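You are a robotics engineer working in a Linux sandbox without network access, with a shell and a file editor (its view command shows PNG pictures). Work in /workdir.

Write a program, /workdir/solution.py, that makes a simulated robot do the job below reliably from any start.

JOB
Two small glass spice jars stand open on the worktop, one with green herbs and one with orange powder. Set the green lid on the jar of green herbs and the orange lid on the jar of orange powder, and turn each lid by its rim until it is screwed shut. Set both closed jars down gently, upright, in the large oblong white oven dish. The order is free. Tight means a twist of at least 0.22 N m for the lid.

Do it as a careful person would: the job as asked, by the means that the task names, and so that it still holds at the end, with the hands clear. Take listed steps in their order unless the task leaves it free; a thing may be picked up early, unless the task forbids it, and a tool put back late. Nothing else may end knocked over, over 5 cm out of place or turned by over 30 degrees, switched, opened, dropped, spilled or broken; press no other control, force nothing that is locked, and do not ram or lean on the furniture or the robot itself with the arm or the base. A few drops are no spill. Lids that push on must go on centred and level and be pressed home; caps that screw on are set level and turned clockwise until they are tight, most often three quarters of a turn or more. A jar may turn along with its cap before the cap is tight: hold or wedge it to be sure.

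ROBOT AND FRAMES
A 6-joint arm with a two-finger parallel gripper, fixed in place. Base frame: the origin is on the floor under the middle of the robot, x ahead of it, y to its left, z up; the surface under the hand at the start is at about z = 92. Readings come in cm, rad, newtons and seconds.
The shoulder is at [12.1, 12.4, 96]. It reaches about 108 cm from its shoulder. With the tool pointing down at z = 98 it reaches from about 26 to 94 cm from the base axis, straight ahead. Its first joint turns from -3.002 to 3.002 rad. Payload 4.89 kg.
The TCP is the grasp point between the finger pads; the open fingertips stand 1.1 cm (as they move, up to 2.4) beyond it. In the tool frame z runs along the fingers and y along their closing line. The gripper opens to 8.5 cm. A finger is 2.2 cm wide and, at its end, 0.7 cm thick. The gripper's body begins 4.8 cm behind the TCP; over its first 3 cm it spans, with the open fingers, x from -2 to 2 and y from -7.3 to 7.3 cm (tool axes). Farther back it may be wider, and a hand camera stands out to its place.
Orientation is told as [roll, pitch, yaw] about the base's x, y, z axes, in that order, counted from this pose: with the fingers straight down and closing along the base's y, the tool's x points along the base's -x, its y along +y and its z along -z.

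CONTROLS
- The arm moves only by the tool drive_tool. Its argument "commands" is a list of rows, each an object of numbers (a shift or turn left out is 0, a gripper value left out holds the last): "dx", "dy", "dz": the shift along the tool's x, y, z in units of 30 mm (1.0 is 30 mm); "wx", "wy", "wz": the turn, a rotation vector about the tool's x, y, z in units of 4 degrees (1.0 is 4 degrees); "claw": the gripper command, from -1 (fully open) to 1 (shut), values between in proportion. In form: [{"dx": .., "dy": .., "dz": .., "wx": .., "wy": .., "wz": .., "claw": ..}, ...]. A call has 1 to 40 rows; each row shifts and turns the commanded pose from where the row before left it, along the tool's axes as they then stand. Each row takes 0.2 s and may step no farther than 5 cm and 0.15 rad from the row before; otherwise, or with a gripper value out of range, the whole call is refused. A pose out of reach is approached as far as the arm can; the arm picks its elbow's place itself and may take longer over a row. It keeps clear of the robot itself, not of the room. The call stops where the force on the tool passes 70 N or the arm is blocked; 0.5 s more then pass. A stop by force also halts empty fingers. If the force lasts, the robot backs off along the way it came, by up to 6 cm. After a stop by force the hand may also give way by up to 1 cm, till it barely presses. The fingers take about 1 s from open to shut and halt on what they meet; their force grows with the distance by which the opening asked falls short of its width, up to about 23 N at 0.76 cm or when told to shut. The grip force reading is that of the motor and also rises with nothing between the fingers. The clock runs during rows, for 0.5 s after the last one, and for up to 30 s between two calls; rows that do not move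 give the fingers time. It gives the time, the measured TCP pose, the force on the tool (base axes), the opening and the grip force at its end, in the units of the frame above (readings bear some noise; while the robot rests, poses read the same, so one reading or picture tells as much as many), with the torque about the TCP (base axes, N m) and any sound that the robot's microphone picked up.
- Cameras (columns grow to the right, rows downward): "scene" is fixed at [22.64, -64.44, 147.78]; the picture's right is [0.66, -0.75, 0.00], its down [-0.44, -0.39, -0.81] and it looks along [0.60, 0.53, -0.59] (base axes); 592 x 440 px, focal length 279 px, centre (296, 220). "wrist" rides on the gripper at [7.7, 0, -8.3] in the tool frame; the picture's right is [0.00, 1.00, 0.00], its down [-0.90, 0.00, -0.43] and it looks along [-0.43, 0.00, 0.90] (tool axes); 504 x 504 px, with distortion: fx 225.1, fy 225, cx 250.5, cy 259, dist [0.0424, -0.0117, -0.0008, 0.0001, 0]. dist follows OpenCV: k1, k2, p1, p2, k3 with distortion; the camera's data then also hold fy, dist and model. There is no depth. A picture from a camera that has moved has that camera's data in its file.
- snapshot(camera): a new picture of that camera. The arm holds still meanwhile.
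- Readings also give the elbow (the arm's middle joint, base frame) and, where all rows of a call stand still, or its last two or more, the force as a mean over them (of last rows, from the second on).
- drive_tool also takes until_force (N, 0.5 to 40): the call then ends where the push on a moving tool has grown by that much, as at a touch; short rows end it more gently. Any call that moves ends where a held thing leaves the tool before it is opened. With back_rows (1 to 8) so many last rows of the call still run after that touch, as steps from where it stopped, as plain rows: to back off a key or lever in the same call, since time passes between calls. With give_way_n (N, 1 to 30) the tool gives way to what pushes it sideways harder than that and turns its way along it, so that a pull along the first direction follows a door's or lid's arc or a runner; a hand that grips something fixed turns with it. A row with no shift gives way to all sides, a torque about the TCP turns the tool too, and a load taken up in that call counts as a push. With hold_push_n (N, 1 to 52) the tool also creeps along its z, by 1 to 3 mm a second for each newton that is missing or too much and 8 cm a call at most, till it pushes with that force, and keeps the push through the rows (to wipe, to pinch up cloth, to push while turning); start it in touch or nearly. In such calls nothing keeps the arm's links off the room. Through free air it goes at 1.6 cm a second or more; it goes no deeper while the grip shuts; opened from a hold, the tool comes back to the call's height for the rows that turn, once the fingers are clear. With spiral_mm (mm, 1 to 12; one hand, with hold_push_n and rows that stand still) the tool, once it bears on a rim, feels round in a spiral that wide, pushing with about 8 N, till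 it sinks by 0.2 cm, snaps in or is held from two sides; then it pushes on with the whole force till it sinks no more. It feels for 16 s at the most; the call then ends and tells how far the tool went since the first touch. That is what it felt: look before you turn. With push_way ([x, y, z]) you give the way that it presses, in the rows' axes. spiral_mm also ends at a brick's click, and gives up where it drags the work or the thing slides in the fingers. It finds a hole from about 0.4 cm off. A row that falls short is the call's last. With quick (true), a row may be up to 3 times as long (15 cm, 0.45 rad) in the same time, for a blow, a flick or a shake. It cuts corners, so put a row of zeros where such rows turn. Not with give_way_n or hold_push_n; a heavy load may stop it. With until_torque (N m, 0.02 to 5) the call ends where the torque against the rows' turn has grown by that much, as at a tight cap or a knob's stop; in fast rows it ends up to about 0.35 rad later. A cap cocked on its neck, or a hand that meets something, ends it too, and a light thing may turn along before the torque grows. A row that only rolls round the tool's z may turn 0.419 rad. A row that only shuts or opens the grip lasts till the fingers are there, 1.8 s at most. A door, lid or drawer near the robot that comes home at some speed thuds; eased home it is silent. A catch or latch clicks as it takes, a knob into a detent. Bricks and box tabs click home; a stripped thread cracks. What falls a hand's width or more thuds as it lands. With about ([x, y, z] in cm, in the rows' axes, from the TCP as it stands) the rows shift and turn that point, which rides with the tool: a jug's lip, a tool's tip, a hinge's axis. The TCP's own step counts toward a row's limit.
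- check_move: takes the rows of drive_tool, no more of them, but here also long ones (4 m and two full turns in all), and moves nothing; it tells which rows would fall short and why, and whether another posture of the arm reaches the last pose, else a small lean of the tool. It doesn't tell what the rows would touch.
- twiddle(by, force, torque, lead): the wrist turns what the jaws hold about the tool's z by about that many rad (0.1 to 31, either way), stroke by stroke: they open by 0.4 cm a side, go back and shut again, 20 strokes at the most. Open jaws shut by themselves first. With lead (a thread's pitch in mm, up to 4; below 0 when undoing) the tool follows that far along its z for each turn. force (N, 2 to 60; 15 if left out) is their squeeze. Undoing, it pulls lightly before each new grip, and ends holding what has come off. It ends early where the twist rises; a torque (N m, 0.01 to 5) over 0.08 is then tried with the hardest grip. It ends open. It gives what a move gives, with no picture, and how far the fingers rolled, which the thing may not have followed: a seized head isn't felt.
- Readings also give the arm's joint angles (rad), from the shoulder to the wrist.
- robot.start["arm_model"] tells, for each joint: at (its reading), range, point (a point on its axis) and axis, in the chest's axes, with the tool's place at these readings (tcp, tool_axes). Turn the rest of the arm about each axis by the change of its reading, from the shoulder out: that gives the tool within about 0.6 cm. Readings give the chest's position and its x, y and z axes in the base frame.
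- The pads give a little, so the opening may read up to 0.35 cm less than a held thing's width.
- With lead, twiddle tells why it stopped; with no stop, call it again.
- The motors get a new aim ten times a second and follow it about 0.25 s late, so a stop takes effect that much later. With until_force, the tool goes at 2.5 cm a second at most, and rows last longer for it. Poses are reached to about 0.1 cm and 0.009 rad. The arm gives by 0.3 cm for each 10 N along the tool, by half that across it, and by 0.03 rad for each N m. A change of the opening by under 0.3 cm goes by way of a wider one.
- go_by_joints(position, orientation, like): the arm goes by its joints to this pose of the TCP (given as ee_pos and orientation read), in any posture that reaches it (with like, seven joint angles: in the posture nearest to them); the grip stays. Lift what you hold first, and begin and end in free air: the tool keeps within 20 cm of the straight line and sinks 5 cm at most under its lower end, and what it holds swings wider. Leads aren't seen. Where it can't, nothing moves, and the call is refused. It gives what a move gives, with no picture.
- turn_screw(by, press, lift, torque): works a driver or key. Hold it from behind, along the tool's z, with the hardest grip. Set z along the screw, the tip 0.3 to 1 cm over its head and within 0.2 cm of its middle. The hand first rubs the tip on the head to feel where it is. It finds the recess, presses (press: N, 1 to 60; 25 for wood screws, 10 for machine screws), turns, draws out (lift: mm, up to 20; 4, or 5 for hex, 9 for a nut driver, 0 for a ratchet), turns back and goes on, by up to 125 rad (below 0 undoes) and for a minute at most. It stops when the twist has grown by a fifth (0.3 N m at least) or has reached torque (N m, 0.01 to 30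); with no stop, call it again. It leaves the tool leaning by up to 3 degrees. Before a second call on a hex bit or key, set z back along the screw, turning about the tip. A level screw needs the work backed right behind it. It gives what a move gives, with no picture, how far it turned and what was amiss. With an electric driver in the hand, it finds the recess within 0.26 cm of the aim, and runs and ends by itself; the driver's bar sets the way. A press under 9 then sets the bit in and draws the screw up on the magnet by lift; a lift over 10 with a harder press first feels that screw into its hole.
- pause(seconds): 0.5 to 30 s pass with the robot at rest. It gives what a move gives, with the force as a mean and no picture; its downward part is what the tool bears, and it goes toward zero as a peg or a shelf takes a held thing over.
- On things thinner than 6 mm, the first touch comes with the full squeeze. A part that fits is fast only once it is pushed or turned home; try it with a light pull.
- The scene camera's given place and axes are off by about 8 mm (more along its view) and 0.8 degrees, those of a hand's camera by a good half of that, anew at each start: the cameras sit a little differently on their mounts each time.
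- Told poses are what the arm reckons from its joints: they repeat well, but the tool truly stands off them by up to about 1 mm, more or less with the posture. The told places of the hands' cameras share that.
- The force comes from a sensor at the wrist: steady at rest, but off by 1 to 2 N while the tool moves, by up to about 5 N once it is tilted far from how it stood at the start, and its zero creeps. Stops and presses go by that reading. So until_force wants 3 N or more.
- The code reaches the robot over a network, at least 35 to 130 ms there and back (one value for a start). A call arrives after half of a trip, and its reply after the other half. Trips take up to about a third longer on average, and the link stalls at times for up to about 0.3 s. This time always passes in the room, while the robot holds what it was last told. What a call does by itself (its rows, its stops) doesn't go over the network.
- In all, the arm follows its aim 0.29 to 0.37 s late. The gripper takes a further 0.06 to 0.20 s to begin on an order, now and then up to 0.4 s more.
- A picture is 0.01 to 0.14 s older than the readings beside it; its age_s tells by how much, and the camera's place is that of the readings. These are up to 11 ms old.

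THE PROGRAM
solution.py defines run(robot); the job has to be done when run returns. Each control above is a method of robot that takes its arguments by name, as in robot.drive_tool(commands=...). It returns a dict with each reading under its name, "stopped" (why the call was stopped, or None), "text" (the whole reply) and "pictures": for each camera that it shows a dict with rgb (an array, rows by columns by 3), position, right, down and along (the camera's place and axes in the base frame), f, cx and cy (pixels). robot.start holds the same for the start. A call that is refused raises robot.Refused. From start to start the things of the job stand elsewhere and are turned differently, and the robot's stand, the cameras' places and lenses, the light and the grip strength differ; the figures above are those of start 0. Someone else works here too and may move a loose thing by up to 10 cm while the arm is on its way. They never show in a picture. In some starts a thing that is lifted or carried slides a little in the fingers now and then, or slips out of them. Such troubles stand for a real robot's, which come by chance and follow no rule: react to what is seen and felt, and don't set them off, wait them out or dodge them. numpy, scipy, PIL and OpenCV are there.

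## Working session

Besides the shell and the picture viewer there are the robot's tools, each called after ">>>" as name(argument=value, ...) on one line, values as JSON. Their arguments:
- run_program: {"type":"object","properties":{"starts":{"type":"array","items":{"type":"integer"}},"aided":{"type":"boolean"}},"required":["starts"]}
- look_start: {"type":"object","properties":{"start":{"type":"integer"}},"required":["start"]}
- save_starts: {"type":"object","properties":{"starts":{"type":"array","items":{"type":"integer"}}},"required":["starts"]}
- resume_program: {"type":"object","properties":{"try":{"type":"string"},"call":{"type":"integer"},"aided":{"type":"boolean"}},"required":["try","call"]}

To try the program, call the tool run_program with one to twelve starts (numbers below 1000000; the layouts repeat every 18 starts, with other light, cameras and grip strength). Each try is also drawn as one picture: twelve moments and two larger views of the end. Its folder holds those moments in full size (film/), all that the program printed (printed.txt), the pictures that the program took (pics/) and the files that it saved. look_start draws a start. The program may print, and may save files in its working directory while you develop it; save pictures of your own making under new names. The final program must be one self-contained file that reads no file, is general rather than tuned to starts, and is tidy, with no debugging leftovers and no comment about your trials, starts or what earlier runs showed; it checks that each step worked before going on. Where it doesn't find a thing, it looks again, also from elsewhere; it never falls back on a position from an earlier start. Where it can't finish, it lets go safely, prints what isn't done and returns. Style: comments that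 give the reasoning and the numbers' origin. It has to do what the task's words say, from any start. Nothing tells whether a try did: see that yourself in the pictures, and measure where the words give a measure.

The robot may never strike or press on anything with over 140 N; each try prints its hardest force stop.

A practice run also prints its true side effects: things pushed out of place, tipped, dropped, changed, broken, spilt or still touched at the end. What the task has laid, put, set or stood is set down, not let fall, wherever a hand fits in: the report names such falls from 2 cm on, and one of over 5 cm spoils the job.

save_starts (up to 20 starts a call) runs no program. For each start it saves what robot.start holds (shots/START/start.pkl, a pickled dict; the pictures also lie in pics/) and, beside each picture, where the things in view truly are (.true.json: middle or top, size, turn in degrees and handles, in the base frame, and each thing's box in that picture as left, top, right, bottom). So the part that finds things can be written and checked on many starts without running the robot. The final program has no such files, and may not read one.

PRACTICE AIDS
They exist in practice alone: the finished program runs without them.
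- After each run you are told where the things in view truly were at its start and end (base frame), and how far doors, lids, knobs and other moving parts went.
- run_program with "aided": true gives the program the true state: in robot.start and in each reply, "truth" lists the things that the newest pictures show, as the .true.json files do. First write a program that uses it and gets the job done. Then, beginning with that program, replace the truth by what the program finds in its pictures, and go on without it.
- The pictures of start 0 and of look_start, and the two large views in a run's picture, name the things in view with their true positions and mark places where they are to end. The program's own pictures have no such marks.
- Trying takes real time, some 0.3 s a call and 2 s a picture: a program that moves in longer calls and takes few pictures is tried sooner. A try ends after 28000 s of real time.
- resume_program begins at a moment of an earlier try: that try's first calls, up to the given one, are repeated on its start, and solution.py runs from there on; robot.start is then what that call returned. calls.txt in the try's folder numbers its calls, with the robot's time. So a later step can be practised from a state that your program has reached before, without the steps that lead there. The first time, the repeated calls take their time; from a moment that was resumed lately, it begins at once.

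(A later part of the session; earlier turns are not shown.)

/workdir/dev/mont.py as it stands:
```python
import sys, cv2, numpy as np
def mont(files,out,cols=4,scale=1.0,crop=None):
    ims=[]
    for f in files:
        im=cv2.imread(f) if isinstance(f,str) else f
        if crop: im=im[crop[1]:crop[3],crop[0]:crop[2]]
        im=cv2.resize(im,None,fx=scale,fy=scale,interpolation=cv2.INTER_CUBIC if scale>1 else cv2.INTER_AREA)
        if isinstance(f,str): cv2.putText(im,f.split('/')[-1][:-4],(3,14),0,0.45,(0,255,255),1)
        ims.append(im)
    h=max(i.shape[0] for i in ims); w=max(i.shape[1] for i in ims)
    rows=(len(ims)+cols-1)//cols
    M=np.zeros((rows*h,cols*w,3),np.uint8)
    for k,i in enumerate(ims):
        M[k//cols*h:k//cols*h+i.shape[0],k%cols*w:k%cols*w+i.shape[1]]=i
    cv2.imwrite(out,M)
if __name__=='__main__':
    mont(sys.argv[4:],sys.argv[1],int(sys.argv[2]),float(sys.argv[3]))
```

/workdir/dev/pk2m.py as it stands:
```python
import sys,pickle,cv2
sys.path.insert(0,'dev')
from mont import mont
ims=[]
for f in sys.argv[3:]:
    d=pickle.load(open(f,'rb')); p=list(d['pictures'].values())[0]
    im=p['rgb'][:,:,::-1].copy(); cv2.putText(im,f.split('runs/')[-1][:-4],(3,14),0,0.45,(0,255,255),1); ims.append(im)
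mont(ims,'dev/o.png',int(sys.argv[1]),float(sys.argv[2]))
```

```bash
cd /workdir; grep -n "PRINT" runs/039_start40/log.txt | cut -c1-120; n=$(grep -n "slipped" runs/039_start40/log.txt | head -1 | cut -d: -f1); sed -n "$((n-14)),$((n+110))p" runs/039_start40/log.txt | cut -c1-210
```

```text
140: PRINT [o 260 True G33]
167: PRINT Trying again: the jar of orange powder slipped out of the fingers.
242: PRINT Trying again: the jar of orange powder does not stay where it was seen.
306: PRINT Trying again: the jar of orange powder does not stay where it was seen.
515: PRINT Trying again: the jar of orange powder could not be set upright.
691: PRINT Trying again: the jar of orange powder could not be set upright.
867: PRINT Trying again: the jar of orange powder could not be set upright.
1043: PRINT Trying again: the jar of orange powder could not be set upright.
1217: PRINT Trying again: the jar of orange powder slipped out of the fingers.
1333: PRINT [g 260 True G32]
1389: PRINT The jar of orange powder is NOT DONE: it does not stand in the dish.
1390: PRINT The jar of green herbs is done.
   #106 2 t 191.3 68.6 -5.5 107.15 o 0.0 -0.007 1.498 F 0.4 0.1 0.2 M -0.03 0.06 -0.01 op 6.73 0.0 j6 -1.803  s 68.7 -5.5 97.0 34.0 0 l 68.7 -5.5 101.5 -115.0 0
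   #107 3 until_f=6.00 t 192.7 68.61 -5.65 105.85 o -0.005 0.003 1.496 F 0.5 0.0 0.7 M 0.0 0.06 0.0 op 6.73 0.1 j6 -1.801  s 68.7 -5.5 97.0 34.0 0 l 68.7 -5.5 101.5 -115.0 0
   #108 snap 17
    = fit_lid [V17] orange lid [ 68.58  -5.41 101.5 ] [0. 0. 1.] a2 -> [[ 68.6   -5.67 101.5 ],[0. 0. 1.],0.87]
   = pinpoint V17 <jar of orange powder [68.61 -5.56 97.2 ] ax[0. 0. 1.]> -> [[ 68.6   -5.67 101.5 ],True]
   #109 14 until_f=6.00 t 196.4 68.58 -5.52 99.16 o 0.002 0.007 1.496 F 0.5 -0.3 0.5 M 0.02 0.07 0.0 op 6.73 0.0 j6 -1.796  s 68.7 -5.5 97.0 34.0 0 l 68.7 -5.5 101.5 -115.0 0
   #110 3 t 197.7 68.59 -5.53 99.17 o 0.007 0.0 1.496 F 0.0 -0.5 -0.1 M 0.05 0.02 0.0 op 6.73 0.1 j6 -1.799  s 68.7 -5.5 97.0 34.0 0 l 68.7 -5.5 101.5 -115.0 0
   #111 1 t 199.9 68.6 -5.53 99.19 o 0.007 0.0 1.498 F 0.9 -0.2 0.1 M 0.03 0.11 0.01 op 4.25 32.7 j6 -1.799  s 68.6 -5.5 97.0 34.0 0 l 68.5 -5.5 101.5 -115.0 0
   #112 2 t 201.0 68.57 -5.53 101.05 o -0.005 0.004 1.497 F 0.3 -0.3 -1.4 M 0.04 0.05 -0.01 op 4.25 32.2 j6 -1.799  s 68.6 -5.5 98.9 34.0 1 l 68.5 -5.4 103.3 -115.0 1
   #113 3 t 202.4 68.58 -5.53 101.04 o -0.005 0.004 1.497 F 0.3 -0.2 -0.9 M 0.04 0.04 0.0 op 4.25 32.6 j6 -1.799  s 68.6 -5.5 98.9 34.0 1 l 68.5 -5.5 103.3 -115.0 1
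  < pick 1.30
  = plan_put a15 -> P([ 51.08 -27.2   99.79] y1.40 l0.00)
  #114 3 t 203.9 68.59 -5.52 107.76 o 0.005 0.002 1.497 F -0.1 0.4 -1.2 M -0.06 -0.03 -0.04 op 4.25 33.0 j6 -1.799  s 68.6 -5.5 105.6 34.0 1 l 68.5 -5.5 110.0 -115.0 1
  #115 12 t 206.1 59.87 -16.45 107.69 o -0.009 -0.005 1.449 F 0.0 -0.8 0.0 M 0.08 -0.01 -0.02 op 0.0 26.8 j6 -1.986 STOP8: held thing left
 PRINT Trying again: the jar of orange powder slipped out of the fingers.
 #116 1 t 208.0 59.99 -16.26 107.68 o -0.009 -0.005 1.449 F 0.7 -0.2 0.4 M 0.02 0.08 -0.01 op 6.77 0.0 j6 -1.984 
 > set_upright <jar of orange powder [ 59.87 -16.47 105.7 ] ax[-0. -0.  1.]>
  > search <jar of orange powder [ 59.87 -16.47 105.7 ] ax[-0. -0.  1.]>
   #117 3 t 209.3 59.99 -16.22 117.96 o 0.004 -0.005 1.448 F 0.3 -0.1 -0.4 M 0.04 0.03 0.0 op 6.77 0.0 j6 -1.983 
   #118 1 t 210.4 59.91 -16.54 117.97 o 0.0 0.0 1.567 F 0.1 -0.5 0.3 M 0.08 0.04 0.01 op 6.77 0.0 j6 -2.105 
   #119 snap 18
     rim [ 0.94 47.97]
   #120 18 t 214.8 59.89 -16.52 117.96 o -0.002 -0.001 -0.539 F 0.5 0.0 -0.1 M -0.03 0.1 0.0 op 6.77 0.0 j6 0.002 
   #121 snap 19
     rim [ 0.93 68.  ]
   #122 18 t 219.2 59.89 -16.52 117.99 o 0.004 0.002 -2.629 F 0.6 0.0 0.6 M 0.0 0.07 0.0 op 6.77 0.1 j6 2.091 
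   #123 snap 20
     rim [ 0.85 77.  ]
   > locate [V18,V19,V20] <jar of orange powder [ 59.87 -16.47 105.7 ] ax[-0. -0.  1.]>
    = fit_lid [V18,V19,V20] orange lid [ 55.05 -13.76  94.61] [0. 0. 1.] a3 0.50 -> [[ 55.14 -13.68  93.97],[ 0.17 -0.09  0.98],1.21]
    = fit_lid [V18,V19,V20] orange lid [ 55.14 -13.68  93.97] [-0.93 -0.37  0.  ] a3 -> [[ 55.08 -13.75  94.17],[-0.93 -0.37  0.  ],0.71]
   < locate True
  > fetch <jar of orange powder [ 59.08 -12.16  94.15] ax[-0.93 -0.37  0.  ]>
   > pick <jar of orange powder [ 59.08 -12.16  94.15] ax[-0.93 -0.37  0.  ]>
    = plan_grasp <jar of orange powder [ 59.08 -12.16  94.15] ax[-0.93 -0.37  0.  ]> -> P([ 59.13 -12.14  95.28] y-2.76 l-0.52)
    > find <jar of orange powder [ 59.08 -12.16  94.15] ax[-0.93 -0.37  0.  ]> -2.76
     #124 3 t 221.1 48.4 -16.87 117.96 o 0.0 0.004 -2.767 F 1.0 -0.1 0.3 M 0.03 0.14 0.0 op 6.77 0.1 j6 2.087 
     #125 3 t 222.4 48.36 -16.94 107.22 o -0.005 -0.004 -2.756 F 0.3 -0.2 0.4 M 0.0 0.05 0.02 op 6.77 0.0 j6 2.079 
     #126 snap 21
       rim [ 0.94 45.  ]
      = fit_lid [V21] orange lid [ 55.25 -13.8   94.15] [-0.93 -0.37  0.  ] a2 -> [[ 55.15 -13.83  94.15],[-0.93 -0.37  0.  ],0.48]
     = pinpoint V21 <jar of orange powder [ 59.08 -12.16  94.15] ax[-0.93 -0.37  0.  ]> -> [[ 55.15 -13.83  94.15],True]
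    = plan_grasp <jar of orange powder [ 59.14 -12.24  94.15] ax[-0.93 -0.37  0.  ]> -> P([ 59.19 -12.22  95.28] y-2.76 l-0.52)
    #127 5 t 224.3 59.18 -12.19 107.17 o 0.009 -0.519 -2.766 F 0.1 -0.7 0.7 M 0.1 -0.03 -0.05 op 6.77 0.0 j6 2.506  s 59.3 -11.9 94.2 115.0 90
    #128 15 until_f=6.00 t 228.0 59.22 -12.19 100.1 o -0.007 -0.531 -2.766 F 0.0 -1.0 1.7 M 0.16 -0.13 -0.07 op 6.77 0.1 j6 2.512  s 59.3 -11.9 94.2 115.0 90
    #129 snap 22
      rim [ 0.57 36.63]
     = fit_lid [V22] orange lid [ 52.28 -15.01  94.15] [-0.93 -0.37  0.  ] a2 -> [[ 52.32 -14.95  94.15],[-0.93 -0.37  0.  ],5.09]
    = pinpoint V22 <jar of orange powder [ 56.38 -13.4   94.15] ax[-0.93 -0.37  0.  ]> -> [[ 52.28 -15.01  94.15],False]
    = plan_grasp <jar of orange powder [ 56.38 -13.4   94.15] ax[-0.93 -0.37  0.  ]> -> P([ 56.43 -13.38  95.28] y-2.76 l-0.52)
    > find <jar of orange powder [ 56.38 -13.4   94.15] ax[-0.93 -0.37  0.  ]> -2.76
     #130 2 t 229.4 59.21 -12.13 107.2 o 0.004 -0.527 -2.761 F 0.8 -0.5 0.8 M 0.06 0.06 -0.07 op 6.77 0.0 j6 2.506  s 59.3 -11.9 94.2 115.0 90
     #131 5 t 231.1 45.63 -17.96 107.19 o 0.0 0.004 -2.768 F 0.2 0.2 -0.2 M 0.01 0.05 -0.03 op 6.77 0.0 j6 2.028 
     #132 snap 23
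       rim [ 0.94 42.  ]
      = fit_lid [V23] orange lid [ 55.47 -13.51  94.15] [-0.93 -0.37  0.  ] a2 -> [[ 55.19 -13.71  94.15],[-0.93 -0.37  0.  ],0.62]
     = pinpoint V23 <jar of orange powder [ 59.42 -11.96  94.15] ax[-0.93 -0.37  0.  ]> -> [[ 55.19 -13.71  94.15],True]
     #133 1 t 232.3 48.5 -16.9 107.25 o -0.002 -0.003 -2.763 F 0.3 -0.6 0.8 M 0.06 0.05 0.0 op 6.77 0.2 j6 2.087 
     #134 snap 24
       rim [ 0.94 45.  ]
      = fit_lid [V24] orange lid [ 55.19 -13.71  94.15] [-0.93 -0.37  0.  ] a2 -> [[ 55.12 -13.85  94.15],[-0.93 -0.37  0.  ],0.52]
     = pinpoint V24 <jar of orange powder [ 59.19 -12.12  94.15] ax[-0.93 -0.37  0.  ]> -> [[ 55.12 -13.85  94.15],True]
    = plan_grasp <jar of orange powder [ 59.12 -12.26  94.15] ax[-0.93 -0.37  0.  ]> -> P([ 59.16 -12.24  95.28] y-2.76 l-0.52)
    #135 5 t 234.2 59.08 -12.23 107.16 o 0.0 -0.524 -2.759 F 0.1 -1.2 1.0 M 0.15 -0.03 -0.09 op 6.77 0.0 j6 2.501  s 59.3 -11.9 94.2 115.0 90
    #136 15 until_f=6.00 t 237.9 59.13 -12.24 100.09 o -0.003 -0.524 -2.768 F 0.5 -0.4 0.9 M 0.06 0.01 -0.03 op 6.77 0.1 j6 2.51  s 59.3 -11.9 94.2 115.0 90
    #137 snap 25
      rim [ 0.57 36.26]
     = fit_lid [V25] orange lid [ 52.41 -14.96  94.15] [-0.93 -0.37  0.  ] a2 -> [[ 55.05 -13.76  94.15],[-0.93 -0.37  0.  ],11.75]
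    = pinpoint V25 <jar of orange powder [ 56.45 -13.41  94.15] ax[-0.93 -0.37  0.  ]> -> [[ 52.41 -14.96  94.15],False]
    = plan_grasp <jar of orange powder [ 56.45 -13.41  94.15] ax[-0.93 -0.37  0.  ]> -> P([ 56.5  -13.39  95.28] y-2.76 l-0.52)
    > find <jar of orange powder [ 56.45 -13.41  94.15] ax[-0.93 -0.37  0.  ]> -2.76
     #138 2 t 239.4 59.16 -12.24 107.21 o 0.002 -0.522 -2.77 F 0.8 -0.7 0.5 M 0.08 0.08 -0.08 op 6.77 0.1 j6 2.51  s 59.3 -11.9 94.2 115.0 90
     #139 5 t 241.1 45.76 -18.07 107.2 o 0.002 0.002 -2.759 F 0.4 0.0 0.0 M 0.01 0.07 -0.02 op 6.77 0.0 j6 2.021 
     #140 snap 26
       rim [ 0.94 42.  ]
      = fit_lid [V26] orange lid [ 55.45 -13.6   94.15] [-0.93 -0.37  0.  ] a2 -> [[ 55.27 -13.72  94.15],[-0.93 -0.37  0.  ],0.87]
     = pinpoint V26 <jar of orange powder [ 59.45 -12.01  94.15] ax[-0.93 -0.37  0.  ]> -> [[ 55.27 -13.72  94.15],True]
     #141 1 t 242.3 48.56 -16.9 107.21 o -0.006 -0.007 -2.759 F -0.1 -0.7 0.1 M 0.1 -0.02 0.0 op 6.77 0.1 j6 2.087 
     #142 snap 27
       rim [ 0.95 45.  ]
      = fit_lid [V27] orange lid [ 55.27 -13.72  94.15] [-0.93 -0.37  0.  ] a2 -> [[ 55.11 -13.77  94.15],[-0.93 -0.37  0.  ],0.58]
     = pinpoint V27 <jar of orange powder [ 59.27 -12.13  94.15] ax[-0.93 -0.37  0.  ]> -> [[ 55.11 -13.77  94.15],True]
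    = plan_grasp <jar of orange powder [ 59.1  -12.18  94.15] ax[-0.93 -0.37  0.  ]> -> P([ 59.15 -12.17  95.28] y-2.76 l-0.52)
    #143 5 t 245.2 59.11 -12.28 107.24 o 0.005 -0.524 -2.77 F 0.0 -0.4 1.0 M 0.04 -0.08 -0.03 op 6.77 0.0 j6 2.51  s 59.3 -11.9 94.2 115.0 90
    #144 15 until_f=6.00 t 248.9 59.24 -12.06 100.08 o -0.005 -0.525 -2.765 F 0.5 -0.3 1.2 M 0.05 -0.02 -0.01 op 6.77 0.1 j6 2.51  s 59.3 -11.9 94.2 115.0 90
    #145 snap 28
      rim [ 0.57 36.46]
     = fit_lid [V28] orange lid [ 52.24 -15.04  94.15] [-0.93 -0.37  0.  ] a2 -> [[ 50.74 -17.35  94.15],[-0.93 -0.37  0.  ],7.91]
    = pinpoint V28 <jar of orange powder [ 56.3  -13.3   94.15] ax[-0.93 -0.37  0.  ]> -> [[ 52.24 -15.04  94.15],False]
 PRINT Trying again: the jar of orange powder does not stay where it was seen.
 #146 2 t 251.1 59.24 -12.04 107.14 o 0.005 -0.524 -2.761 F 0.3 -0.2 0.6 M 0.04 0.0 -0.04 op 6.77 0.0 j6 2.506  s 59.3 -11.9 94.2 115.0 90
 > set_upright <jar of orange powder [ 56.3  -13.3   94.15] ax[-0.93 -0.37  0.  ]>
  > fetch <jar of orange powder [ 56.3  -13.3   94.15] ax[-0.93 -0.37  0.  ]>
   > pick <jar of orange powder [ 56.3  -13.3   94.15] ax[-0.93 -0.37  0.  ]>
    = plan_grasp <jar of orange powder [ 56.3  -13.3   94.15] ax[-0.93 -0.37  0.  ]> -> P([ 56.35 -13.28  95.28] y-2.76 l-0.52)
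    > find <jar of orange powder [ 56.3  -13.3   94.15] ax[-0.93 -0.37  0.  ]> -2.76
     #147 5 t 252.9 45.53 -17.9 107.22 o -0.002 0.003 -2.765 F 0.7 0.1 0.0 M 0.0 0.11 0.0 op 6.77 0.1 j6 2.023 
     #148 snap 29
       rim [ 0.92 42.  ]
      = fit_lid [V29] orange lid [ 55.49 -13.62  94.15] [-0.93 -0.37  0.  ] a2 -> [[ 55.22 -13.79  94.15],[-0.93 -0.37  0.  ],0.58]
     = pinpoint V29 <jar of orange powder [ 59.5  -12.1   94.15] ax[-0.93 -0.37  0.  ]> -> [[ 55.22 -13.79  94.15],True]
     #149 1 t 254.0 48.52 -16.9 107.15 o -0.002 -0.002 -2.765 F 0.3 0.1 0.1 M -0.02 0.04 -0.01 op 6.77 0.1 j6 2.089 
     #150 snap 30
       rim [ 0.95 45.  ]
      = fit_lid [V30] orange lid [ 55.17 -13.75  94.15] [-0.93 -0.37  0.  ] a2 -> [[ 55.16 -13.76  94.15],[-0.93 -0.37  0.  ],0.61]
     = pinpoint V30 <jar of orange powder [ 59.22 -12.2   94.15] ax[-0.93 -0.37  0.  ]> -> [[ 55.16 -13.76  94.15],True]
    = plan_grasp <jar of orange powder [ 59.16 -12.17  94.15] ax[-0.93 -0.37  0.  ]> -> P([ 59.21 -12.15  95.28] y-2.76 l-0.52)
    #151 5 t 256.0 59.17 -12.11 107.12 o 0.005 -0.525 -2.765 F 0.3 -0.7 1.0 M 0.09 -0.03 -0.05 op 6.77 0.0 j6 2.51  s 59.3 -11.9 94.2 115.0 90
    #152 15 until_f=6.00 t 259.7 59.23 -12.14 100.05 o -0.007 -0.518 -2.76 F 0.7 -0.5 1.3 M 0.09 0.01 -0.04 op 6.77 0.0 j6 2.499  s 59.3 -11.9 94.2 115.0 90
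    #153 snap 31
      rim [ 0.56 35.81]
     = fit_lid [V31] orange lid [ 52.42 -15.    94.15] [-0.93 -0.37  0.  ] a2 -> [[ 55.11 -13.77  94.15],[-0.93 -0.37  0.  ],1.61]
    = pinpoint V31 <jar of orange powder [ 56.49 -13.33  94.15] ax[-0.93 -0.37  0.  ]> -> [[ 52.42 -15.    94.15],False]
    = plan_grasp <jar of orange powder [ 56.49 -13.33  94.15] ax[-0.93 -0.37  0.  ]> -> P([ 56.54 -13.31  95.28] y-2.76 l-0.52)
    > find <jar of orange powder [ 56.49 -13.33  94.15] ax[-0.93 -0.37  0.  ]> -2.76
     #154 2 t 261.1 59.23 -12.12 107.23 o 0.004 -0.515 -2.763 F 0.4 -0.5 0.6 M 0.07 0.03 -0.05 op 6.77 0.0 j6 2.503  s 59.3 -11.9 94.2 115.0 90
     #155 5 t 262.8 45.84 -17.92 107.18 o -0.002 -0.002 -2.763 F 0.6 -0.4 -0.2 M 0.06 0.08 -0.01 op 6.77 0.0 j6 2.03 
     #156 snap 32
       rim [ 0.93 42.  ]
      = fit_lid [V32] orange lid [ 55.54 -13.56  94.15] [-0.93 -0.37  0.  ] a2 -> [[ 55.28 -13.72  94.15],[-0.93 -0.37  0.  ],0.49]
     = pinpoint V32 <jar of orange powder [ 59.54 -11.98  94.15] ax[-0.93 -0.37  0.  ]> -> [[ 55.28 -13.72  94.15],True]
     #157 1 t 264.0 48.55 -16.88 107.28 o -0.002 -0.007 -2.765 F 0.0 -0.5 -0.1 M 0.07 0.0 -0.01 op 6.77 0.1 j6 2.093 
     #158 snap 33
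       rim [ 0.95 45.  ]
      = fit_lid [V33] orange lid [ 55.28 -13.72  94.15] [-0.93 -0.37  0.  ] a2 -> [[ 55.21 -13.78  94.15],[-0.93 -0.37  0.  ],0.61]
```

```bash
cd /workdir; python3 dev/pk2m.py 3 0.9 runs/039_start40/snap_21.pkl runs/039_start40/snap_22.pkl runs/039_start40/snap_25.pkl; sed -n '307,420p' runs/039_start40/log.txt | grep -v "fit_lid\|rim \[" | cut -c1-190 | tail -70
```

```text
     #182 snap 42
     = pinpoint V42 <jar of orange powder [ 59.26 -12.13  94.15] ax[-0.93 -0.37  0.  ]> -> [[ 55.17 -13.8   94.15],True]
    = plan_grasp <jar of orange powder [ 59.16 -12.21  94.15] ax[-0.93 -0.37  0.  ]> -> P([ 59.21 -12.19  95.28] y-2.76 l-0.52)
    #183 5 t 296.1 59.17 -12.21 107.27 o 0.005 -0.518 -2.763 F 0.7 -0.5 0.5 M 0.06 0.03 -0.05 op 6.77 0.1 j6 2.505  s 59.3 -11.9 94.2 115.0 90
    #184 15 until_f=6.00 t 299.8 59.15 -12.19 99.97 o -0.005 -0.522 -2.765 F 0.6 -0.5 1.1 M 0.09 0.02 -0.03 op 6.77 0.0 j6 2.506  s 59.3 -11.9 94.2 115.0 90
    #185 snap 43
    = pinpoint V43 <jar of orange powder [ 56.5  -13.36  94.15] ax[-0.93 -0.37  0.  ]> -> [[ 55.18 -13.8   94.15],True]
    #186 10 until_f=6.00 t 302.7 59.26 -12.17 95.29 o 0.005 -0.529 -2.772 F 0.6 -0.5 1.5 M 0.11 -0.02 -0.04 op 6.77 0.0 j6 2.517  s 59.3 -11.9 94.2 115.0 90
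    #187 3 t 304.0 59.25 -12.17 95.31 o 0.005 -0.529 -2.772 F 0.6 -0.7 1.5 M 0.13 -0.02 -0.05 op 6.77 0.1 j6 2.517  s 59.3 -11.9 94.2 115.0 90
    #188 1 t 306.2 59.26 -12.17 95.32 o 0.007 -0.529 -2.771 F 0.6 -0.7 2.2 M 0.14 -0.09 -0.06 op 4.29 32.0 j6 2.515  s 59.4 -12.1 94.1 112.0 90
    #189 2 t 307.4 59.18 -12.22 97.31 o -0.003 -0.52 -2.758 F 0.9 -0.9 -0.9 M 0.12 0.07 -0.1 op 4.29 32.4 j6 2.499  s 59.3 -12.1 96.1 113.0 90
    #190 3 t 308.7 59.18 -12.21 97.3 o -0.003 -0.52 -2.758 F 1.0 -0.7 -0.8 M 0.1 0.07 -0.1 op 4.29 31.8 j6 2.499  s 59.3 -12.1 96.1 113.0 90
   < pick 2.24
   > put a12
    = plan_put a12 -> P([62.84 -8.03 95.34] y-2.81 l-0.52)
    #191 3 t 310.2 59.13 -12.21 104.33 o -0.003 -0.52 -2.758 F 0.5 -0.7 -0.9 M 0.09 0.05 -0.05 op 4.29 33.2 j6 2.499  s 59.3 -12.1 103.2 113.0 90
    #192 3 t 311.5 62.88 -7.97 104.29 o 0.004 -0.529 -2.808 F 0.5 -0.9 -0.5 M 0.11 0.0 -0.06 op 4.29 32.1 j6 2.62  s 63.0 -7.9 103.1 109.0 90
    #193 14 until_f=6.00 t 315.1 62.89 -8.0 97.36 o 0.002 -0.52 -2.815 F 0.7 -0.8 -0.1 M 0.13 0.0 -0.07 op 4.29 33.0 j6 2.621  s 63.1 -7.9 96.2 110.0 90
    #194 21 until_f=4.00 t 318.9 62.86 -8.02 95.34 o 0.002 -0.522 -2.815 F 0.4 -0.5 1.3 M 0.07 0.01 -0.02 op 4.29 32.8 j6 2.621 STOP16: force on tool  s 63.0 -8.0 94.2 110.0 90
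    #195 7 until_f=4.00 t 320.1 62.88 -8.04 95.33 o -0.009 -0.524 -2.81 F 0.6 -0.6 1.4 M 0.06 0.0 -0.01 op 4.29 32.4 j6 2.616 STOP3: force on tool c s 63.0 -8.0 94.1 109.0 90
    #196 1 t 321.4 62.88 -8.04 95.33 o -0.009 -0.524 -2.81 F 0.8 -0.5 1.4 M 0.07 0.01 -0.03 op 6.73 0.1 j6 2.616  s 63.2 -8.4 94.2 109.0 90
    #197 4 t 323.0 62.82 -8.02 99.98 o 0.002 -0.522 -2.807 F 0.4 -1.0 1.0 M 0.14 -0.02 -0.07 op 6.73 0.1 j6 2.615  s 63.2 -8.4 94.2 109.0 90
  > fetch <jar of orange powder [60.04 -9.02 94.15] ax[-0.95 -0.33  0.  ]>
   > pick <jar of orange powder [60.04 -9.02 94.15] ax[-0.95 -0.33  0.  ]>
    = plan_grasp <jar of orange powder [60.04 -9.02 94.15] ax[-0.95 -0.33  0.  ]> -> P([59.16 -9.32 95.41] y-2.81 l0.26)
    > find <jar of orange powder [60.04 -9.02 94.15] ax[-0.95 -0.33  0.  ]> -2.81
     #198 2 t 324.1 62.84 -8.0 107.21 o 0.002 -0.52 -2.807 F 0.2 -0.4 0.8 M 0.06 -0.02 -0.06 op 6.73 0.0 j6 2.615  s 63.2 -8.4 94.2 109.0 90
     #199 5 t 326.0 49.1 -13.12 107.27 o -0.001 0.0 -2.812 F 0.4 -0.4 0.4 M 0.08 0.07 0.0 op 6.73 0.0 j6 2.215 
     #200 snap 44
     = pinpoint V44 <jar of orange powder [63.21 -8.47 94.15] ax[-0.95 -0.33  0.  ]> -> [[58.96 -9.85 94.15],True]
     #201 1 t 327.1 52.07 -12.66 107.23 o -0.002 -0.003 -2.813 F -0.4 -0.5 -0.3 M 0.08 -0.07 0.01 op 6.73 0.1 j6 2.262 
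     #202 snap 45
     = pinpoint V45 <jar of orange powder [63.02 -8.45 94.15] ax[-0.95 -0.33  0.  ]> -> [[58.91 -9.86 94.15],True]
    = plan_grasp <jar of orange powder [62.98 -8.46 94.15] ax[-0.95 -0.33  0.  ]> -> P([61.8  -8.86 95.28] y-2.81 l0.52)
    #203 5 t 329.0 61.82 -8.83 107.25 o 0.005 0.518 -2.806 F 0.0 -0.1 -0.5 M 0.01 -0.04 0.04 op 6.73 0.1 j6 2.306  s 63.2 -8.4 94.2 109.0 90
    #204 15 until_f=6.00 t 332.7 61.88 -8.82 99.98 o -0.004 0.522 -2.81 F 0.7 0.8 -0.1 M -0.09 0.07 -0.01 op 6.73 0.0 j6 2.304  s 63.2 -8.4 94.2 109.0 90
    #205 snap 46
    = pinpoint V46 <jar of orange powder [62.98 -8.46 94.15] ax[-0.95 -0.33  0.  ]> -> [[58.83 -9.88 94.15],True]
    #206 10 until_f=6.00 t 335.6 61.88 -8.83 95.4 o 0.004 0.532 -2.806 F 0.4 -0.1 0.0 M 0.0 0.04 0.03 op 6.73 0.1 j6 2.304  s 63.2 -8.4 94.2 109.0 90
    #207 3 t 337.0 61.88 -8.82 95.4 o 0.004 0.532 -2.806 F 0.2 0.0 0.2 M -0.02 0.03 0.01 op 6.73 0.0 j6 2.304  s 63.2 -8.4 94.2 109.0 90
    #208 1 t 339.1 61.88 -8.82 95.35 o 0.004 0.532 -2.806 F 0.7 0.0 -0.4 M 0.01 0.05 0.04 op 4.14 32.1 j6 2.304  s 63.1 -8.4 94.1 110.0 90
    #209 2 t 340.3 61.8 -8.85 97.23 o -0.005 0.52 -2.81 F 0.3 -0.9 -1.6 M 0.11 0.05 0.08 op 4.14 33.0 j6 2.302  s 63.0 -8.4 96.0 108.0 90
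    #210 3 t 341.6 61.81 -8.86 97.25 o -0.003 0.522 -2.81 F 0.2 -0.6 -1.3 M 0.06 0.05 0.06 op 4.14 31.7 j6 2.302  s 63.0 -8.4 96.0 108.0 90
   < pick 1.56
   > put a12
    = plan_put a12 -> P([60.93 -8.41 95.36] y-2.78 l0.52)
    #211 1 t 342.7 60.88 -8.4 97.38 o 0.003 0.522 -2.784 F 0.3 0.6 -1.5 M -0.06 0.07 -0.01 op 4.14 32.6 j6 2.274  s 62.1 -7.9 96.1 109.0 90
    #212 21 until_f=4.00 t 346.6 60.96 -8.37 95.34 o -0.005 0.53 -2.779 F 0.7 -0.1 0.3 M 0.01 0.03 0.04 op 4.14 32.1 j6 2.262 STOP17: force on tool  s 62.2 -7.9 94.1 112.0 90
    #213 7 until_f=4.00 t 347.9 60.92 -8.38 95.34 o -0.002 0.531 -2.777 F 0.5 0.2 0.2 M 0.01 0.02 -0.01 op 4.14 32.6 j6 2.262 STOP4: force on tool c s 62.2 -7.9 94.1 112.0 90
    #214 1 t 349.3 60.93 -8.38 95.35 o 0.0 0.522 -2.775 F 0.7 -0.4 -0.2 M 0.06 0.09 0.06 op 6.73 0.1 j6 2.262  s 62.2 -7.9 94.1 112.0 90
    #215 4 t 350.8 60.9 -8.37 100.0 o 0.0 0.522 -2.786 F 0.6 0.6 -0.6 M -0.05 0.07 -0.02 op 6.73 0.0 j6 2.274  s 62.2 -7.9 94.1 112.0 90
  > fetch <jar of orange powder [62.   -7.97 94.15] ax[-0.93 -0.36 -0.  ]>
   > pick <jar of orange powder [62.   -7.97 94.15] ax[-0.93 -0.36 -0.  ]>
    = plan_grasp <jar of orange powder [62.   -7.97 94.15] ax[-0.93 -0.36 -0.  ]> -> P([60.83 -8.41 95.28] y-2.78 l0.52)
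    > find <jar of orange powder [62.   -7.97 94.15] ax[-0.93 -0.36 -0.  ]> -2.78
     #216 2 t 351.9 60.9 -8.39 107.25 o 0.0 0.522 -2.786 F 0.0 -0.1 0.3 M 0.03 0.03 0.0 op 6.73 0.1 j6 2.274  s 62.2 -7.9 94.1 112.0 90
     #217 5 t 353.9 51.28 -12.47 107.17 o 0.002 0.002 -2.775 F 1.1 -0.1 0.4 M 0.02 0.16 0.01 op 6.73 0.0 j6 2.217 
     #218 snap 47
     = pinpoint V47 <jar of orange powder [62.   -7.97 94.15] ax[-0.93 -0.36 -0.  ]> -> [[57.89 -9.47 94.15],True]
    = plan_grasp <jar of orange powder [61.91 -7.94 94.15] ax[-0.93 -0.36 -0.  ]> -> P([60.74 -8.39 95.28] y-2.78 l0.52)
    #219 5 t 355.8 60.77 -8.41 107.16 o -0.004 0.515 -2.779 F 0.0 -0.3 -0.1 M 0.05 -0.03 0.01 op 6.73 0.0 j6 2.262  s 62.2 -7.9 94.1 112.0 90 l 58.0 -9.5 94.1 -69.0 90
    #220 15 until_f=6.00 t 359.5 60.75 -8.4 100.05 o 0.007 0.529 -2.773 F 0.7 0.4 0.2 M -0.05 0.11 0.01 op 6.73 0.0 j6 2.26  s 62.2 -7.9 94.1 112.0 90 l 58.0 -9.5 94.1 -69.0 90
    #221 snap 48
    = pinpoint V48 <jar of orange powder [61.91 -7.94 94.15] ax[-0.93 -0.36 -0.  ]> -> [[57.88 -9.49 94.15],True]
    #222 10 until_f=6.00 t 362.4 60.73 -8.46 95.29 o -0.003 0.527 -2.779 F 0.4 -0.2 0.6 M 0.02 0.08 0.04 op 6.73 0.1 j6 2.258  s 62.2 -7.9 94.1 112.0 90 l 58.0 -9.5 94.1 -69.0 90
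    #223 3 t 363.7 60.73 -8.47 95.3 o -0.003 0.527 -2.779 F 0.4 0.0 0.6 M -0.01 0.08 0.02 op 6.73 0.1 j6 2.258  s 62.2 -7.9 94.1 112.0 90 l 58.0 -9.5 94.1 -69.0 90
    #224 1 t 365.9 60.73 -8.46 95.25 o -0.003 0.527 -2.779 F 0.6 -0.2 0.6 M 0.03 0.09 0.04 op 4.14 32.5 j6 2.258  s 62.2 -7.9 94.1 112.0 90 l 58.0 -9.5 94.1 -69.0 90
    #225 3 t 367.3 60.68 -8.39 97.26 o -0.002 0.517 -2.777 F 0.2 0.0 -1.7 M 0.01 0.03 -0.02 op 4.14 32.5 j6 2.262  s 62.1 -7.8 96.1 110.0 90 l 58.0 -9.4 96.1 -69.0 90
    #226 3 t 368.6 60.69 -8.39 97.26 o -0.002 0.517 -2.777 F 0.5 0.1 -1.9 M 0.0 0.06 -0.01 op 4.14 32.5 j6 2.262  s 62.1 -7.8 96.1 110.0 90 l 58.0 -9.4 96.1 -69.0 90
   < pick 2.25
```

View /workdir/dev/o.png

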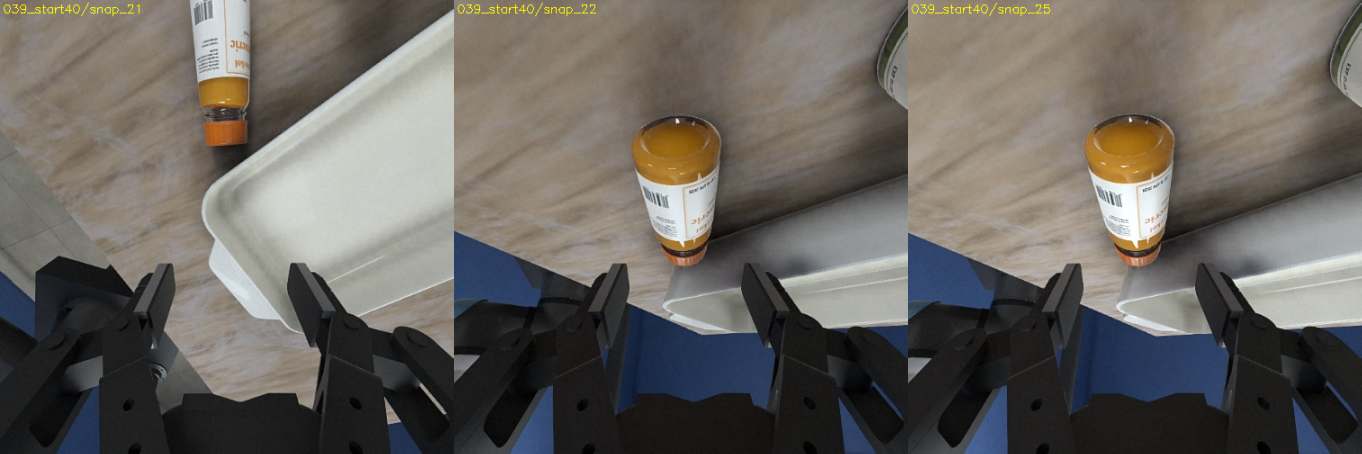

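```bash
cd /workdir; sed -n '1200,1217p' runs/039_start40/log.txt | grep -v "fit_lid\|rim \[" | cut -c1-190; echo ------; n=$(grep -n "> cap <jar of green" runs/039_start47/log.txt | head -1 | cut -d: -f1); sed -n "$n,\$p" runs/039_start47/log.txt | grep -v "rim \[" | cut -c1-200 | head -70
```

```text
    = plan_grasp <jar of orange powder [62.02 -8.   94.15] ax[-0.94 -0.35  0.  ]> -> P([60.85 -8.43 95.28] y-2.79 l0.52)
    #651 5 t 1073.5 60.83 -8.52 107.15 o 0.002 0.52 -2.788 F 0.5 0.2 -0.4 M 0.01 0.04 0.01 op 6.73 0.1 j6 2.274  s 62.3 -7.9 94.1 112.0 90 l 58.1 -9.4 94.1 -69.0 90
    #652 15 until_f=6.00 t 1077.2 60.84 -8.29 100.05 o 0.003 0.522 -2.786 F 0.4 0.2 0.2 M -0.01 0.08 0.01 op 6.73 0.2 j6 2.278  s 62.3 -7.9 94.1 112.0 90 l 58.1 -9.4 94.1 -69.0 90
    #653 snap 102
    = pinpoint V102 <jar of orange powder [62.02 -8.   94.15] ax[-0.94 -0.35  0.  ]> -> [[57.97 -9.47 94.15],True]
    #654 10 until_f=6.00 t 1080.1 60.84 -8.36 95.31 o -0.007 0.52 -2.791 F 0.4 0.2 0.4 M -0.01 0.07 0.0 op 6.73 0.1 j6 2.276  s 62.3 -7.9 94.1 112.0 90 l 58.1 -9.4 94.1 -69.0 90
    #655 3 t 1081.4 60.84 -8.36 95.33 o -0.007 0.52 -2.791 F 0.0 0.2 0.4 M -0.01 0.02 0.0 op 6.73 0.0 j6 2.276  s 62.3 -7.9 94.1 112.0 90 l 58.1 -9.4 94.1 -69.0 90
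    #656 1 t 1083.6 60.83 -8.36 95.33 o -0.008 0.525 -2.793 F 0.3 0.1 0.1 M 0.03 0.03 0.02 op 4.14 33.3 j6 2.276  s 62.2 -7.8 94.1 112.0 90 l 58.0 -9.3 94.1 -69.0 90
    #657 2 t 1085.6 60.82 -8.47 97.87 o 0.005 0.53 -2.786 F -0.2 1.1 12.3 M 0.05 0.03 -0.03 op 3.29 31.1 j6 2.272  s 62.2 -8.0 94.1 111.0 90 l 58.0 -9.4 94.1 -70.0 90
    #658 3 t 1086.9 60.82 -8.47 97.88 o 0.003 0.53 -2.786 F -0.2 1.3 12.5 M 0.03 0.06 -0.03 op 3.29 31.1 j6 2.272  s 62.2 -8.0 94.1 111.0 90 l 58.0 -9.4 94.1 -70.0 90
   < pick -11.96
   > put a12
    = plan_put a12 -> P([60.84 -8.44 95.33] y-2.78 l0.52)
    #659 1 t 1088.0 60.83 -8.48 97.91 o 0.004 0.526 -2.779 F -0.2 1.6 12.1 M 0.07 0.15 0.01 op 3.26 29.4 j6 2.267  s 62.2 -8.0 94.1 111.0 90
    #660 2 until_f=6.00 t 1089.1 60.82 -8.47 98.34 o 0.002 0.525 -2.78 F 0.0 1.6 8.4 M 0.02 0.04 -0.02 op 2.48 7.2 j6 2.265 STOP2: force on tool c s 62.2 -8.0 94.1 111.0 90
    #661 1 t 1090.1 60.86 -8.5 98.88 o 0.005 0.534 -2.774 F -1.9 2.4 31.3 M 0.08 -0.02 0.02 op 0.15 13.9 j6 2.258  s 62.3 -8.2 94.1 110.0 90
 PRINT Trying again: the jar of orange powder slipped out of the fingers.
------
 > cap <jar of green herbs [ 83.92 -18.06  97.  ] ax[0. 0. 1.]>
  > set_upright <jar of green herbs [ 83.92 -18.06  97.  ] ax[0. 0. 1.]>
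  > set_upright <green lid [84.63 -9.76 92.9 ] ax[0. 0. 1.]>
  > pick <green lid [84.63 -9.76 92.9 ] ax[0. 0. 1.]>
   #92 1 t 158.3 71.87 -43.3 107.17 o 0.002 0.004 -1.749 F 0.5 -0.2 -0.4 M 0.01 0.1 -0.01 op 6.36 0.1 j6 0.997  s 71.8 -43.4 97.6 177.0 0 l 71.8 -43.4 102.1 110.0 0
   = plan_grasp <green lid [84.63 -9.76 92.9 ] ax[0. 0. 1.]> -> P([84.63 -9.76 94.46] y-2.29 l0.00)
   > find <green lid [84.63 -9.76 92.9 ] ax[0. 0. 1.]> -2.29
    #93 8 t 160.7 79.55 -15.23 107.12 o 0.002 -0.007 -2.29 F 0.4 -0.2 0.0 M 0.03 0.07 -0.01 op 6.36 0.1 j6 1.908 
    #94 snap 17
     = fit_lid [V17] green lid [84.73 -9.71 92.9 ] [0. 0. 1.] a2 -> [[84.77 -9.69 92.9 ],[0. 0. 1.],0.46]
    = pinpoint V17 <green lid [84.63 -9.76 92.9 ] ax[0. 0. 1.]> -> [[84.77 -9.69 92.9 ],True]
   = plan_grasp <green lid [84.77 -9.69 92.9 ] ax[0. 0. 1.]> -> P([84.77 -9.69 94.46] y-2.29 l0.00)
   #95 2 t 162.2 84.73 -9.78 107.15 o 0.0 0.005 -2.29 F -0.3 -0.4 -0.3 M 0.02 -0.02 -0.01 op 6.36 0.1 j6 1.995  l 84.9 -9.9 92.9 -45.0 0
   #96 20 until_f=6.00 t 166.9 84.69 -9.78 97.37 o 0.0 -0.002 -2.29 F 0.5 -0.2 0.2 M 0.0 0.1 0.01 op 6.36 0.0 j6 1.998  l 84.9 -9.9 92.9 -45.0 0
   #97 snap 18
    = fit_lid [V18] green lid [84.6  -9.86 92.9 ] [0. 0. 1.] a2 -> [[84.77 -9.69 92.9 ],[0. 0. 1.],0.36]
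   = pinpoint V18 <green lid [84.77 -9.69 92.9 ] ax[0. 0. 1.]> -> [[84.77 -9.69 92.9 ],True]
   #98 6 until_f=6.00 t 168.9 84.8 -9.6 94.43 o 0.0 -0.002 -2.29 F 0.2 -0.3 0.3 M 0.03 0.04 0.01 op 6.36 0.0 j6 2.0  l 84.9 -9.9 92.9 -45.0 0
   #99 3 t 170.2 84.8 -9.61 94.46 o 0.0 -0.002 -2.29 F 0.0 -0.3 0.3 M 0.02 0.01 0.01 op 6.36 0.0 j6 2.0  l 84.9 -9.9 92.9 -45.0 0
   #100 1 t 171.7 84.79 -9.63 94.48 o 0.0 0.005 -2.29 F 0.2 -0.1 0.0 M -0.01 0.06 -0.01 op 3.89 42.2 j6 1.998  l 84.7 -9.7 92.9 -46.0 0
   #101 2 t 172.8 84.8 -9.7 96.5 o 0.0 -0.005 -2.29 F 0.0 -0.2 -0.3 M 0.0 0.03 -0.01 op 3.89 42.5 j6 2.0  l 84.7 -9.8 94.9 -46.0 0
   #102 3 t 174.1 84.8 -9.7 96.48 o 0.0 -0.003 -2.29 F 0.1 -0.3 -0.4 M 0.01 0.05 -0.01 op 3.89 42.2 j6 2.0  l 84.7 -9.8 94.9 -46.0 0
  < pick 0.51
  > seat <jar of green herbs [ 83.92 -18.06  97.  ] ax[0. 0. 1.]>
   > find <jar of green herbs [ 83.92 -18.06  97.  ] ax[0. 0. 1.]> 2.21
    #103 5 t 175.8 84.76 -9.71 107.16 o 0.0 -0.003 -2.29 F 0.1 -0.4 -0.5 M 0.04 0.04 0.0 op 3.89 41.9 j6 2.0  l 84.7 -9.8 105.6 -46.0 0
    #104 38 t 184.1 79.62 -11.96 107.17 o 0.0 -0.002 2.203 F 0.8 -0.1 0.4 M 0.01 0.14 0.01 op 3.89 41.4 j6 -2.545  l 79.5 -11.9 105.6 -148.0 0
    #105 snap 19
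    = fit_lid [V19] green lid [ 79.58 -11.9  105.59] [ 0. -0.  1.] a2 -> [[ 79.6  -11.88 105.82],[ 0. -0.  1.],1.20]
    = pinpoint V19 <jar of green herbs [ 83.92 -18.06  97.  ] ax[0. 0. 1.]> -> [[ 84.32 -17.96  98.5 ],True]
   #106 4 t 185.8 84.25 -18.05 107.18 o -0.002 -0.002 2.201 F 0.2 0.0 0.0 M -0.03 0.06 0.0 op 3.89 42.0 j6 -2.595  s 84.4 -18.1 97.0 -26.0 0 l 84.2 -18.0 105.6 -148.0 0
   #107 3 until_f=6.00 t 187.1 84.39 -17.99 106.16 o -0.002 0.0 2.21 F 0.2 -0.3 -0.2 M 0.01 0.08 -0.01 op 3.89 42.4 j6 -2.602  s 84.4 -18.1 97.0 -26.0 0 l 84.3 -18.0 104.6 -148.0 0
   #108 3 t 188.4 84.39 -17.99 106.16 o -0.002 0.0 2.21 F 0.1 -0.1 0.0 M -0.02 0.06 -0.01 op 3.89 42.3 j6 -2.602  s 84.4 -18.1 97.0 -26.0 0 l 84.3 -18.0 104.6 -148.0 0
   #109 3 t 189.7 84.38 -18.01 104.83 o -0.002 0.0 2.21 F 0.1 0.0 0.1 M -0.01 0.06 0.0 op 3.89 42.0 j6 -2.602  s 84.4 -18.1 97.0 -26.0 0 l 84.3 -18.0 103.2 -148.0 0
   #110 18 until_f=4.00 t 191.5 84.34 -18.02 104.47 o 0.005 0.002 2.203 F 0.0 -0.1 0.9 M 0.01 0.02 0.0 op 3.89 41.8 j6 -2.594 STOP6: force on tool c s 84.4 -18.1 97.0 -26.0 0 l 84.3 -18.0 102.9 -148.0
   #111 2 t 192.6 84.37 -18.01 105.08 o -0.004 -0.001 2.201 F -0.3 -0.1 -0.5 M 0.0 -0.02 -0.01 op 3.89 42.4 j6 -2.595  s 84.4 -18.1 97.0 -26.0 0 l 84.3 -18.0 103.5 -148.0 0
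   #112 3 t 193.9 84.36 -18.02 105.08 o -0.004 0.0 2.201 F -0.1 0.0 -0.4 M -0.01 -0.01 0.0 op 3.89 42.4 j6 -2.597  s 84.4 -18.1 97.0 -26.0 0 l 84.3 -18.0 103.5 -148.0 0
   #113 1 t 194.8 84.43 -18.11 104.88 o 0.005 0.002 2.21 F 0.1 0.0 0.2 M -0.01 0.02 0.01 op 3.89 42.1 j6 -2.602  s 84.4 -18.1 97.0 -26.0 0 l 84.4 -18.1 103.3 -148.0 0
   #114 18 until_f=4.00 t 196.7 84.46 -18.05 104.49 o -0.003 0.0 2.211 F 0.3 -0.6 0.4 M 0.04 0.07 0.01 op 3.89 41.6 j6 -2.604 STOP7: force on tool c s 84.4 -18.1 97.0 -26.0 0 l 84.4 -18.0 102.9 -148.0
   #115 2 t 197.8 84.48 -18.04 105.07 o -0.003 -0.002 2.201 F 0.2 -0.2 -0.4 M 0.02 0.04 0.0 op 3.89 42.0 j6 -2.595  s 84.4 -18.1 97.0 -26.0 0 l 84.4 -18.0 103.5 -148.0 0
   #116 3 t 199.1 84.49 -18.04 105.07 o -0.003 0.0 2.201 F 0.0 -0.5 -0.1 M 0.05 0.02 0.0 op 3.89 42.0 j6 -2.595  s 84.4 -18.1 97.0 -26.0 0 l 84.4 -18.0 103.5 -148.0 0
   #117 1 t 200.0 84.46 -17.92 104.89 o 0.005 0.002 2.201 F 0.2 -0.2 0.0 M 0.03 0.06 0.01 op 3.89 42.1 j6 -2.592  s 84.4 -18.1 97.0 -26.0 0 l 84.4 -17.9 103.3 -148.0 0
   #118 18 until_f=4.00 t 201.8 84.46 -17.92 104.49 o -0.002 0.0 2.203 F 0.4 -0.2 0.8 M -0.01 0.08 0.01 op 3.89 42.1 j6 -2.594 STOP6: force on tool c s 84.4 -18.1 97.0 -26.0 0 l 84.4 -17.9 102.9 -148.
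   #119 2 t 202.9 84.46 -17.91 105.09 o -0.003 0.0 2.201 F 0.4 -0.4 -0.4 M 0.05 0.07 -0.01 op 3.89 42.0 j6 -2.594  s 84.4 -18.1 97.0 -26.0 0 l 84.4 -17.9 103.5 -148.0 0
   #120 3 t 204.2 84.46 -17.91 105.09 o -0.003 0.0 2.201 F 0.5 -0.3 -0.9 M 0.04 0.09 0.0 op 3.89 41.4 j6 -2.594  s 84.4 -18.1 97.0 -26.0 0 l 84.4 -17.9 103.5 -148.0 0
  #121 20 until_f=4.00 t 206.1 84.38 -17.87 104.48 o 0.005 0.002 2.209 F 0.6 -0.1 0.6 M 0.0 0.09 0.02 op 3.89 41.9 j6 -2.601 STOP7: force on tool c s 84.4 -18.1 97.0 -26.0 0 l 84.3 -17.8 102.9 -148.0 
  #122 16 until_f=4.00 t 207.5 84.36 -17.87 104.48 o -0.003 0.0 2.21 F 0.4 -0.3 0.8 M 0.05 0.04 0.02 op 3.89 42.2 j6 -2.602 STOP4: force on tool c s 84.4 -18.1 97.0 -26.0 0 l 84.3 -17.8 102.9 -148.0 0
  #123 1 t 208.8 84.36 -17.88 104.48 o -0.003 0.0 2.21 F 0.2 -0.3 0.1 M 0.04 0.05 0.01 op 5.49 0.1 j6 -2.602  s 84.4 -18.1 97.0 -26.0 0 l 84.2 -17.7 102.3 -151.0 26
 > run_down <jar of green herbs [ 84.34 -17.8   97.2 ] ax[0. 0. 1.]>
  > grip_lid <jar of green herbs [ 84.34 -17.8   97.2 ] ax[0. 0. 1.]> 2.21
   #124 1 t 209.7 84.44 -17.79 103.46 o -0.003 -0.002 2.21 F 0.0 -0.3 0.9 M 0.02 0.04 0.01 op 5.49 0.0 j6 -2.602  s 84.4 -18.1 97.0 -26.0 0 l 84.2 -17.7 102.3 -151.0 26
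   #125 1 t 211.8 84.43 -17.8 103.46 o -0.002 0.0 2.21 F -0.1 -0.3 0.6 M 0.0 0.06 0.01 op 4.09 42.5 j6 -2.602  s 84.4 -18.1 97.0 -26.0 1 l 84.3 -17.6 102.3 -151.0 26
  #126 4 hold_pu=20.00 t 213.4 84.36 -17.88 103.3 o 0.002 0.005 2.208 F -1.9 -0.6 18.7 M -0.1 0.13 -0.03 op 4.03 42.2 j6 -2.599  s 84.4 -18.1 97.0 -26.0 0 l 84.2 -17.7 102.1 -152.0 28
  #127 22 hold_pu=20.00 until_t=0.12 t 214.4 84.41 -17.85 103.35 o 0.002 0.007 2.131 F 0.4 0.9 1.9 M 0.03 0.07 0.03 op 4.03 41.8 j6 -2.52 STOP2: torque grew by  s 84.4 -18.1 97.0 -27.0 0 l 84.3 -17.6 
  > grip_lid <jar of green herbs [ 84.41 -17.85  97.2 ] ax[0. 0. 1.]> 2.21
   #128 4 hold_pu=2.00 t 215.9 84.4 -17.84 103.34 o 0.002 0.008 2.14 F 0.2 0.0 2.8 M 0.07 0.04 0.0 op 4.03 41.6 j6 -2.529  s 84.4 -18.1 97.0 -27.0 0 l 84.3 -17.6 102.2 -156.0 29
   #129 1 t 217.0 84.39 -17.85 103.29 o 0.002 0.008 2.14 F 0.3 -0.3 0.0 M 0.04 0.06 -0.02 op 5.49 0.1 j6 -2.529  s 84.4 -18.1 97.0 -27.0 0 l 84.3 -17.7 102.3 -157.0 27
   #130 1 t 218.1 84.46 -17.9 103.38 o -0.003 -0.002 2.206 F 0.0 -0.3 -0.4 M 0.03 0.0 0.01 op 5.49 0.2 j6 -2.599  s 84.4 -18.1 97.0 -27.0 0 l 84.3 -17.7 102.3 -157.0 27
   #131 1 t 220.2 84.47 -17.83 103.48 o 0.003 0.0 2.206 F -0.1 0.0 0.1 M 0.02 0.04 0.01 op 4.09 42.5 j6 -2.595  s 84.4 -18.1 97.0 -27.0 0 l 84.3 -17.7 102.3 -157.0 27
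  #132 4 hold_pu=20.00 t 221.8 84.45 -17.87 103.24 o 0.0 0.009 2.204 F -0.5 0.7 19.0 M 0.0 0.07 0.0 op 4.09 42.4 j6 -2.595  s 84.4 -18.2 97.0 -27.0 0 l 84.3 -17.7 102.1 -157.0 29
  #133 22 hold_pu=20.00 until_t=0.12 t 222.7 84.49 -17.87 103.28 o -0.002 0.009 2.159 F 0.6 0.4 2.1 M 0.06 0.05 -0.01 op 4.09 42.4 j6 -2.55 STOP2: torque grew by  s 84.5 -18.2 97.0 -27.0 0 l 84.3 -17.
  > grip_lid <jar of green herbs [ 84.49 -17.87  97.2 ] ax[0. 0. 1.]> 2.21
   #134 4 hold_pu=2.00 t 224.2 84.49 -17.85 103.29 o -0.002 0.011 2.159 F 0.6 0.1 2.8 M 0.06 0.05 -0.01 op 4.09 42.1 j6 -2.548  s 84.5 -18.2 97.0 -27.0 0 l 84.3 -17.7 102.1 -160.0 30
   #135 1 t 225.5 84.49 -17.87 103.25 o -0.002 0.011 2.159 F 0.1 -0.1 0.0 M 0.01 0.06 0.01 op 5.52 0.0 j6 -2.548  s 84.5 -18.2 97.0 -27.0 0 l 84.4 -17.7 102.2 -160.0 28
   #136 1 t 226.4 84.5 -17.84 103.42 o 0.002 0.0 2.206 F 0.4 -0.1 0.0 M 0.01 0.07 0.0 op 5.49 0.1 j6 -2.597  s 84.5 -18.2 97.0 -27.0 0 l 84.4 -17.7 102.2 -160.0 28
   #137 1 t 228.5 84.51 -17.83 103.45 o 0.002 0.0 2.206 F 0.5 -0.1 0.0 M 0.04 0.05 -0.01 op 4.09 42.5 j6 -2.597  s 84.5 -18.2 97.0 -27.0 0 l 84.4 -17.7 102.2 -160.0 28
  #138 4 hold_pu=20.00 t 230.0 84.52 -17.86 103.25 o -0.003 0.011 2.204 F -0.5 0.7 19.0 M -0.05 0.03 -0.04 op 4.09 43.0 j6 -2.595  s 84.5 -18.2 97.0 -27.0 0 l 84.4 -17.7 102.1 -160.0 29
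  #139 22 hold_pu=20.00 until_t=0.12 t 231.0 84.57 -17.86 103.3 o -0.007 0.012 2.138 F 0.8 -0.5 1.7 M 0.1 0.04 0.02 op 4.09 42.2 j6 -2.529 STOP2: torque grew by  s 84.6 -18.2 97.0 -29.0 0 l 84.5 -17.7
  > grip_lid <jar of green herbs [ 84.57 -17.86  97.2 ] ax[0. 0. 1.]> 2.21
   #140 4 hold_pu=2.00 t 232.5 84.58 -17.86 103.34 o -0.007 0.01 2.138 F 0.7 0.1 2.9 M 0.05 0.08 0.02 op 4.09 41.4 j6 -2.529  s 84.6 -18.2 97.0 -29.0 0 l 84.5 -17.7 102.1 -164.0 29
```

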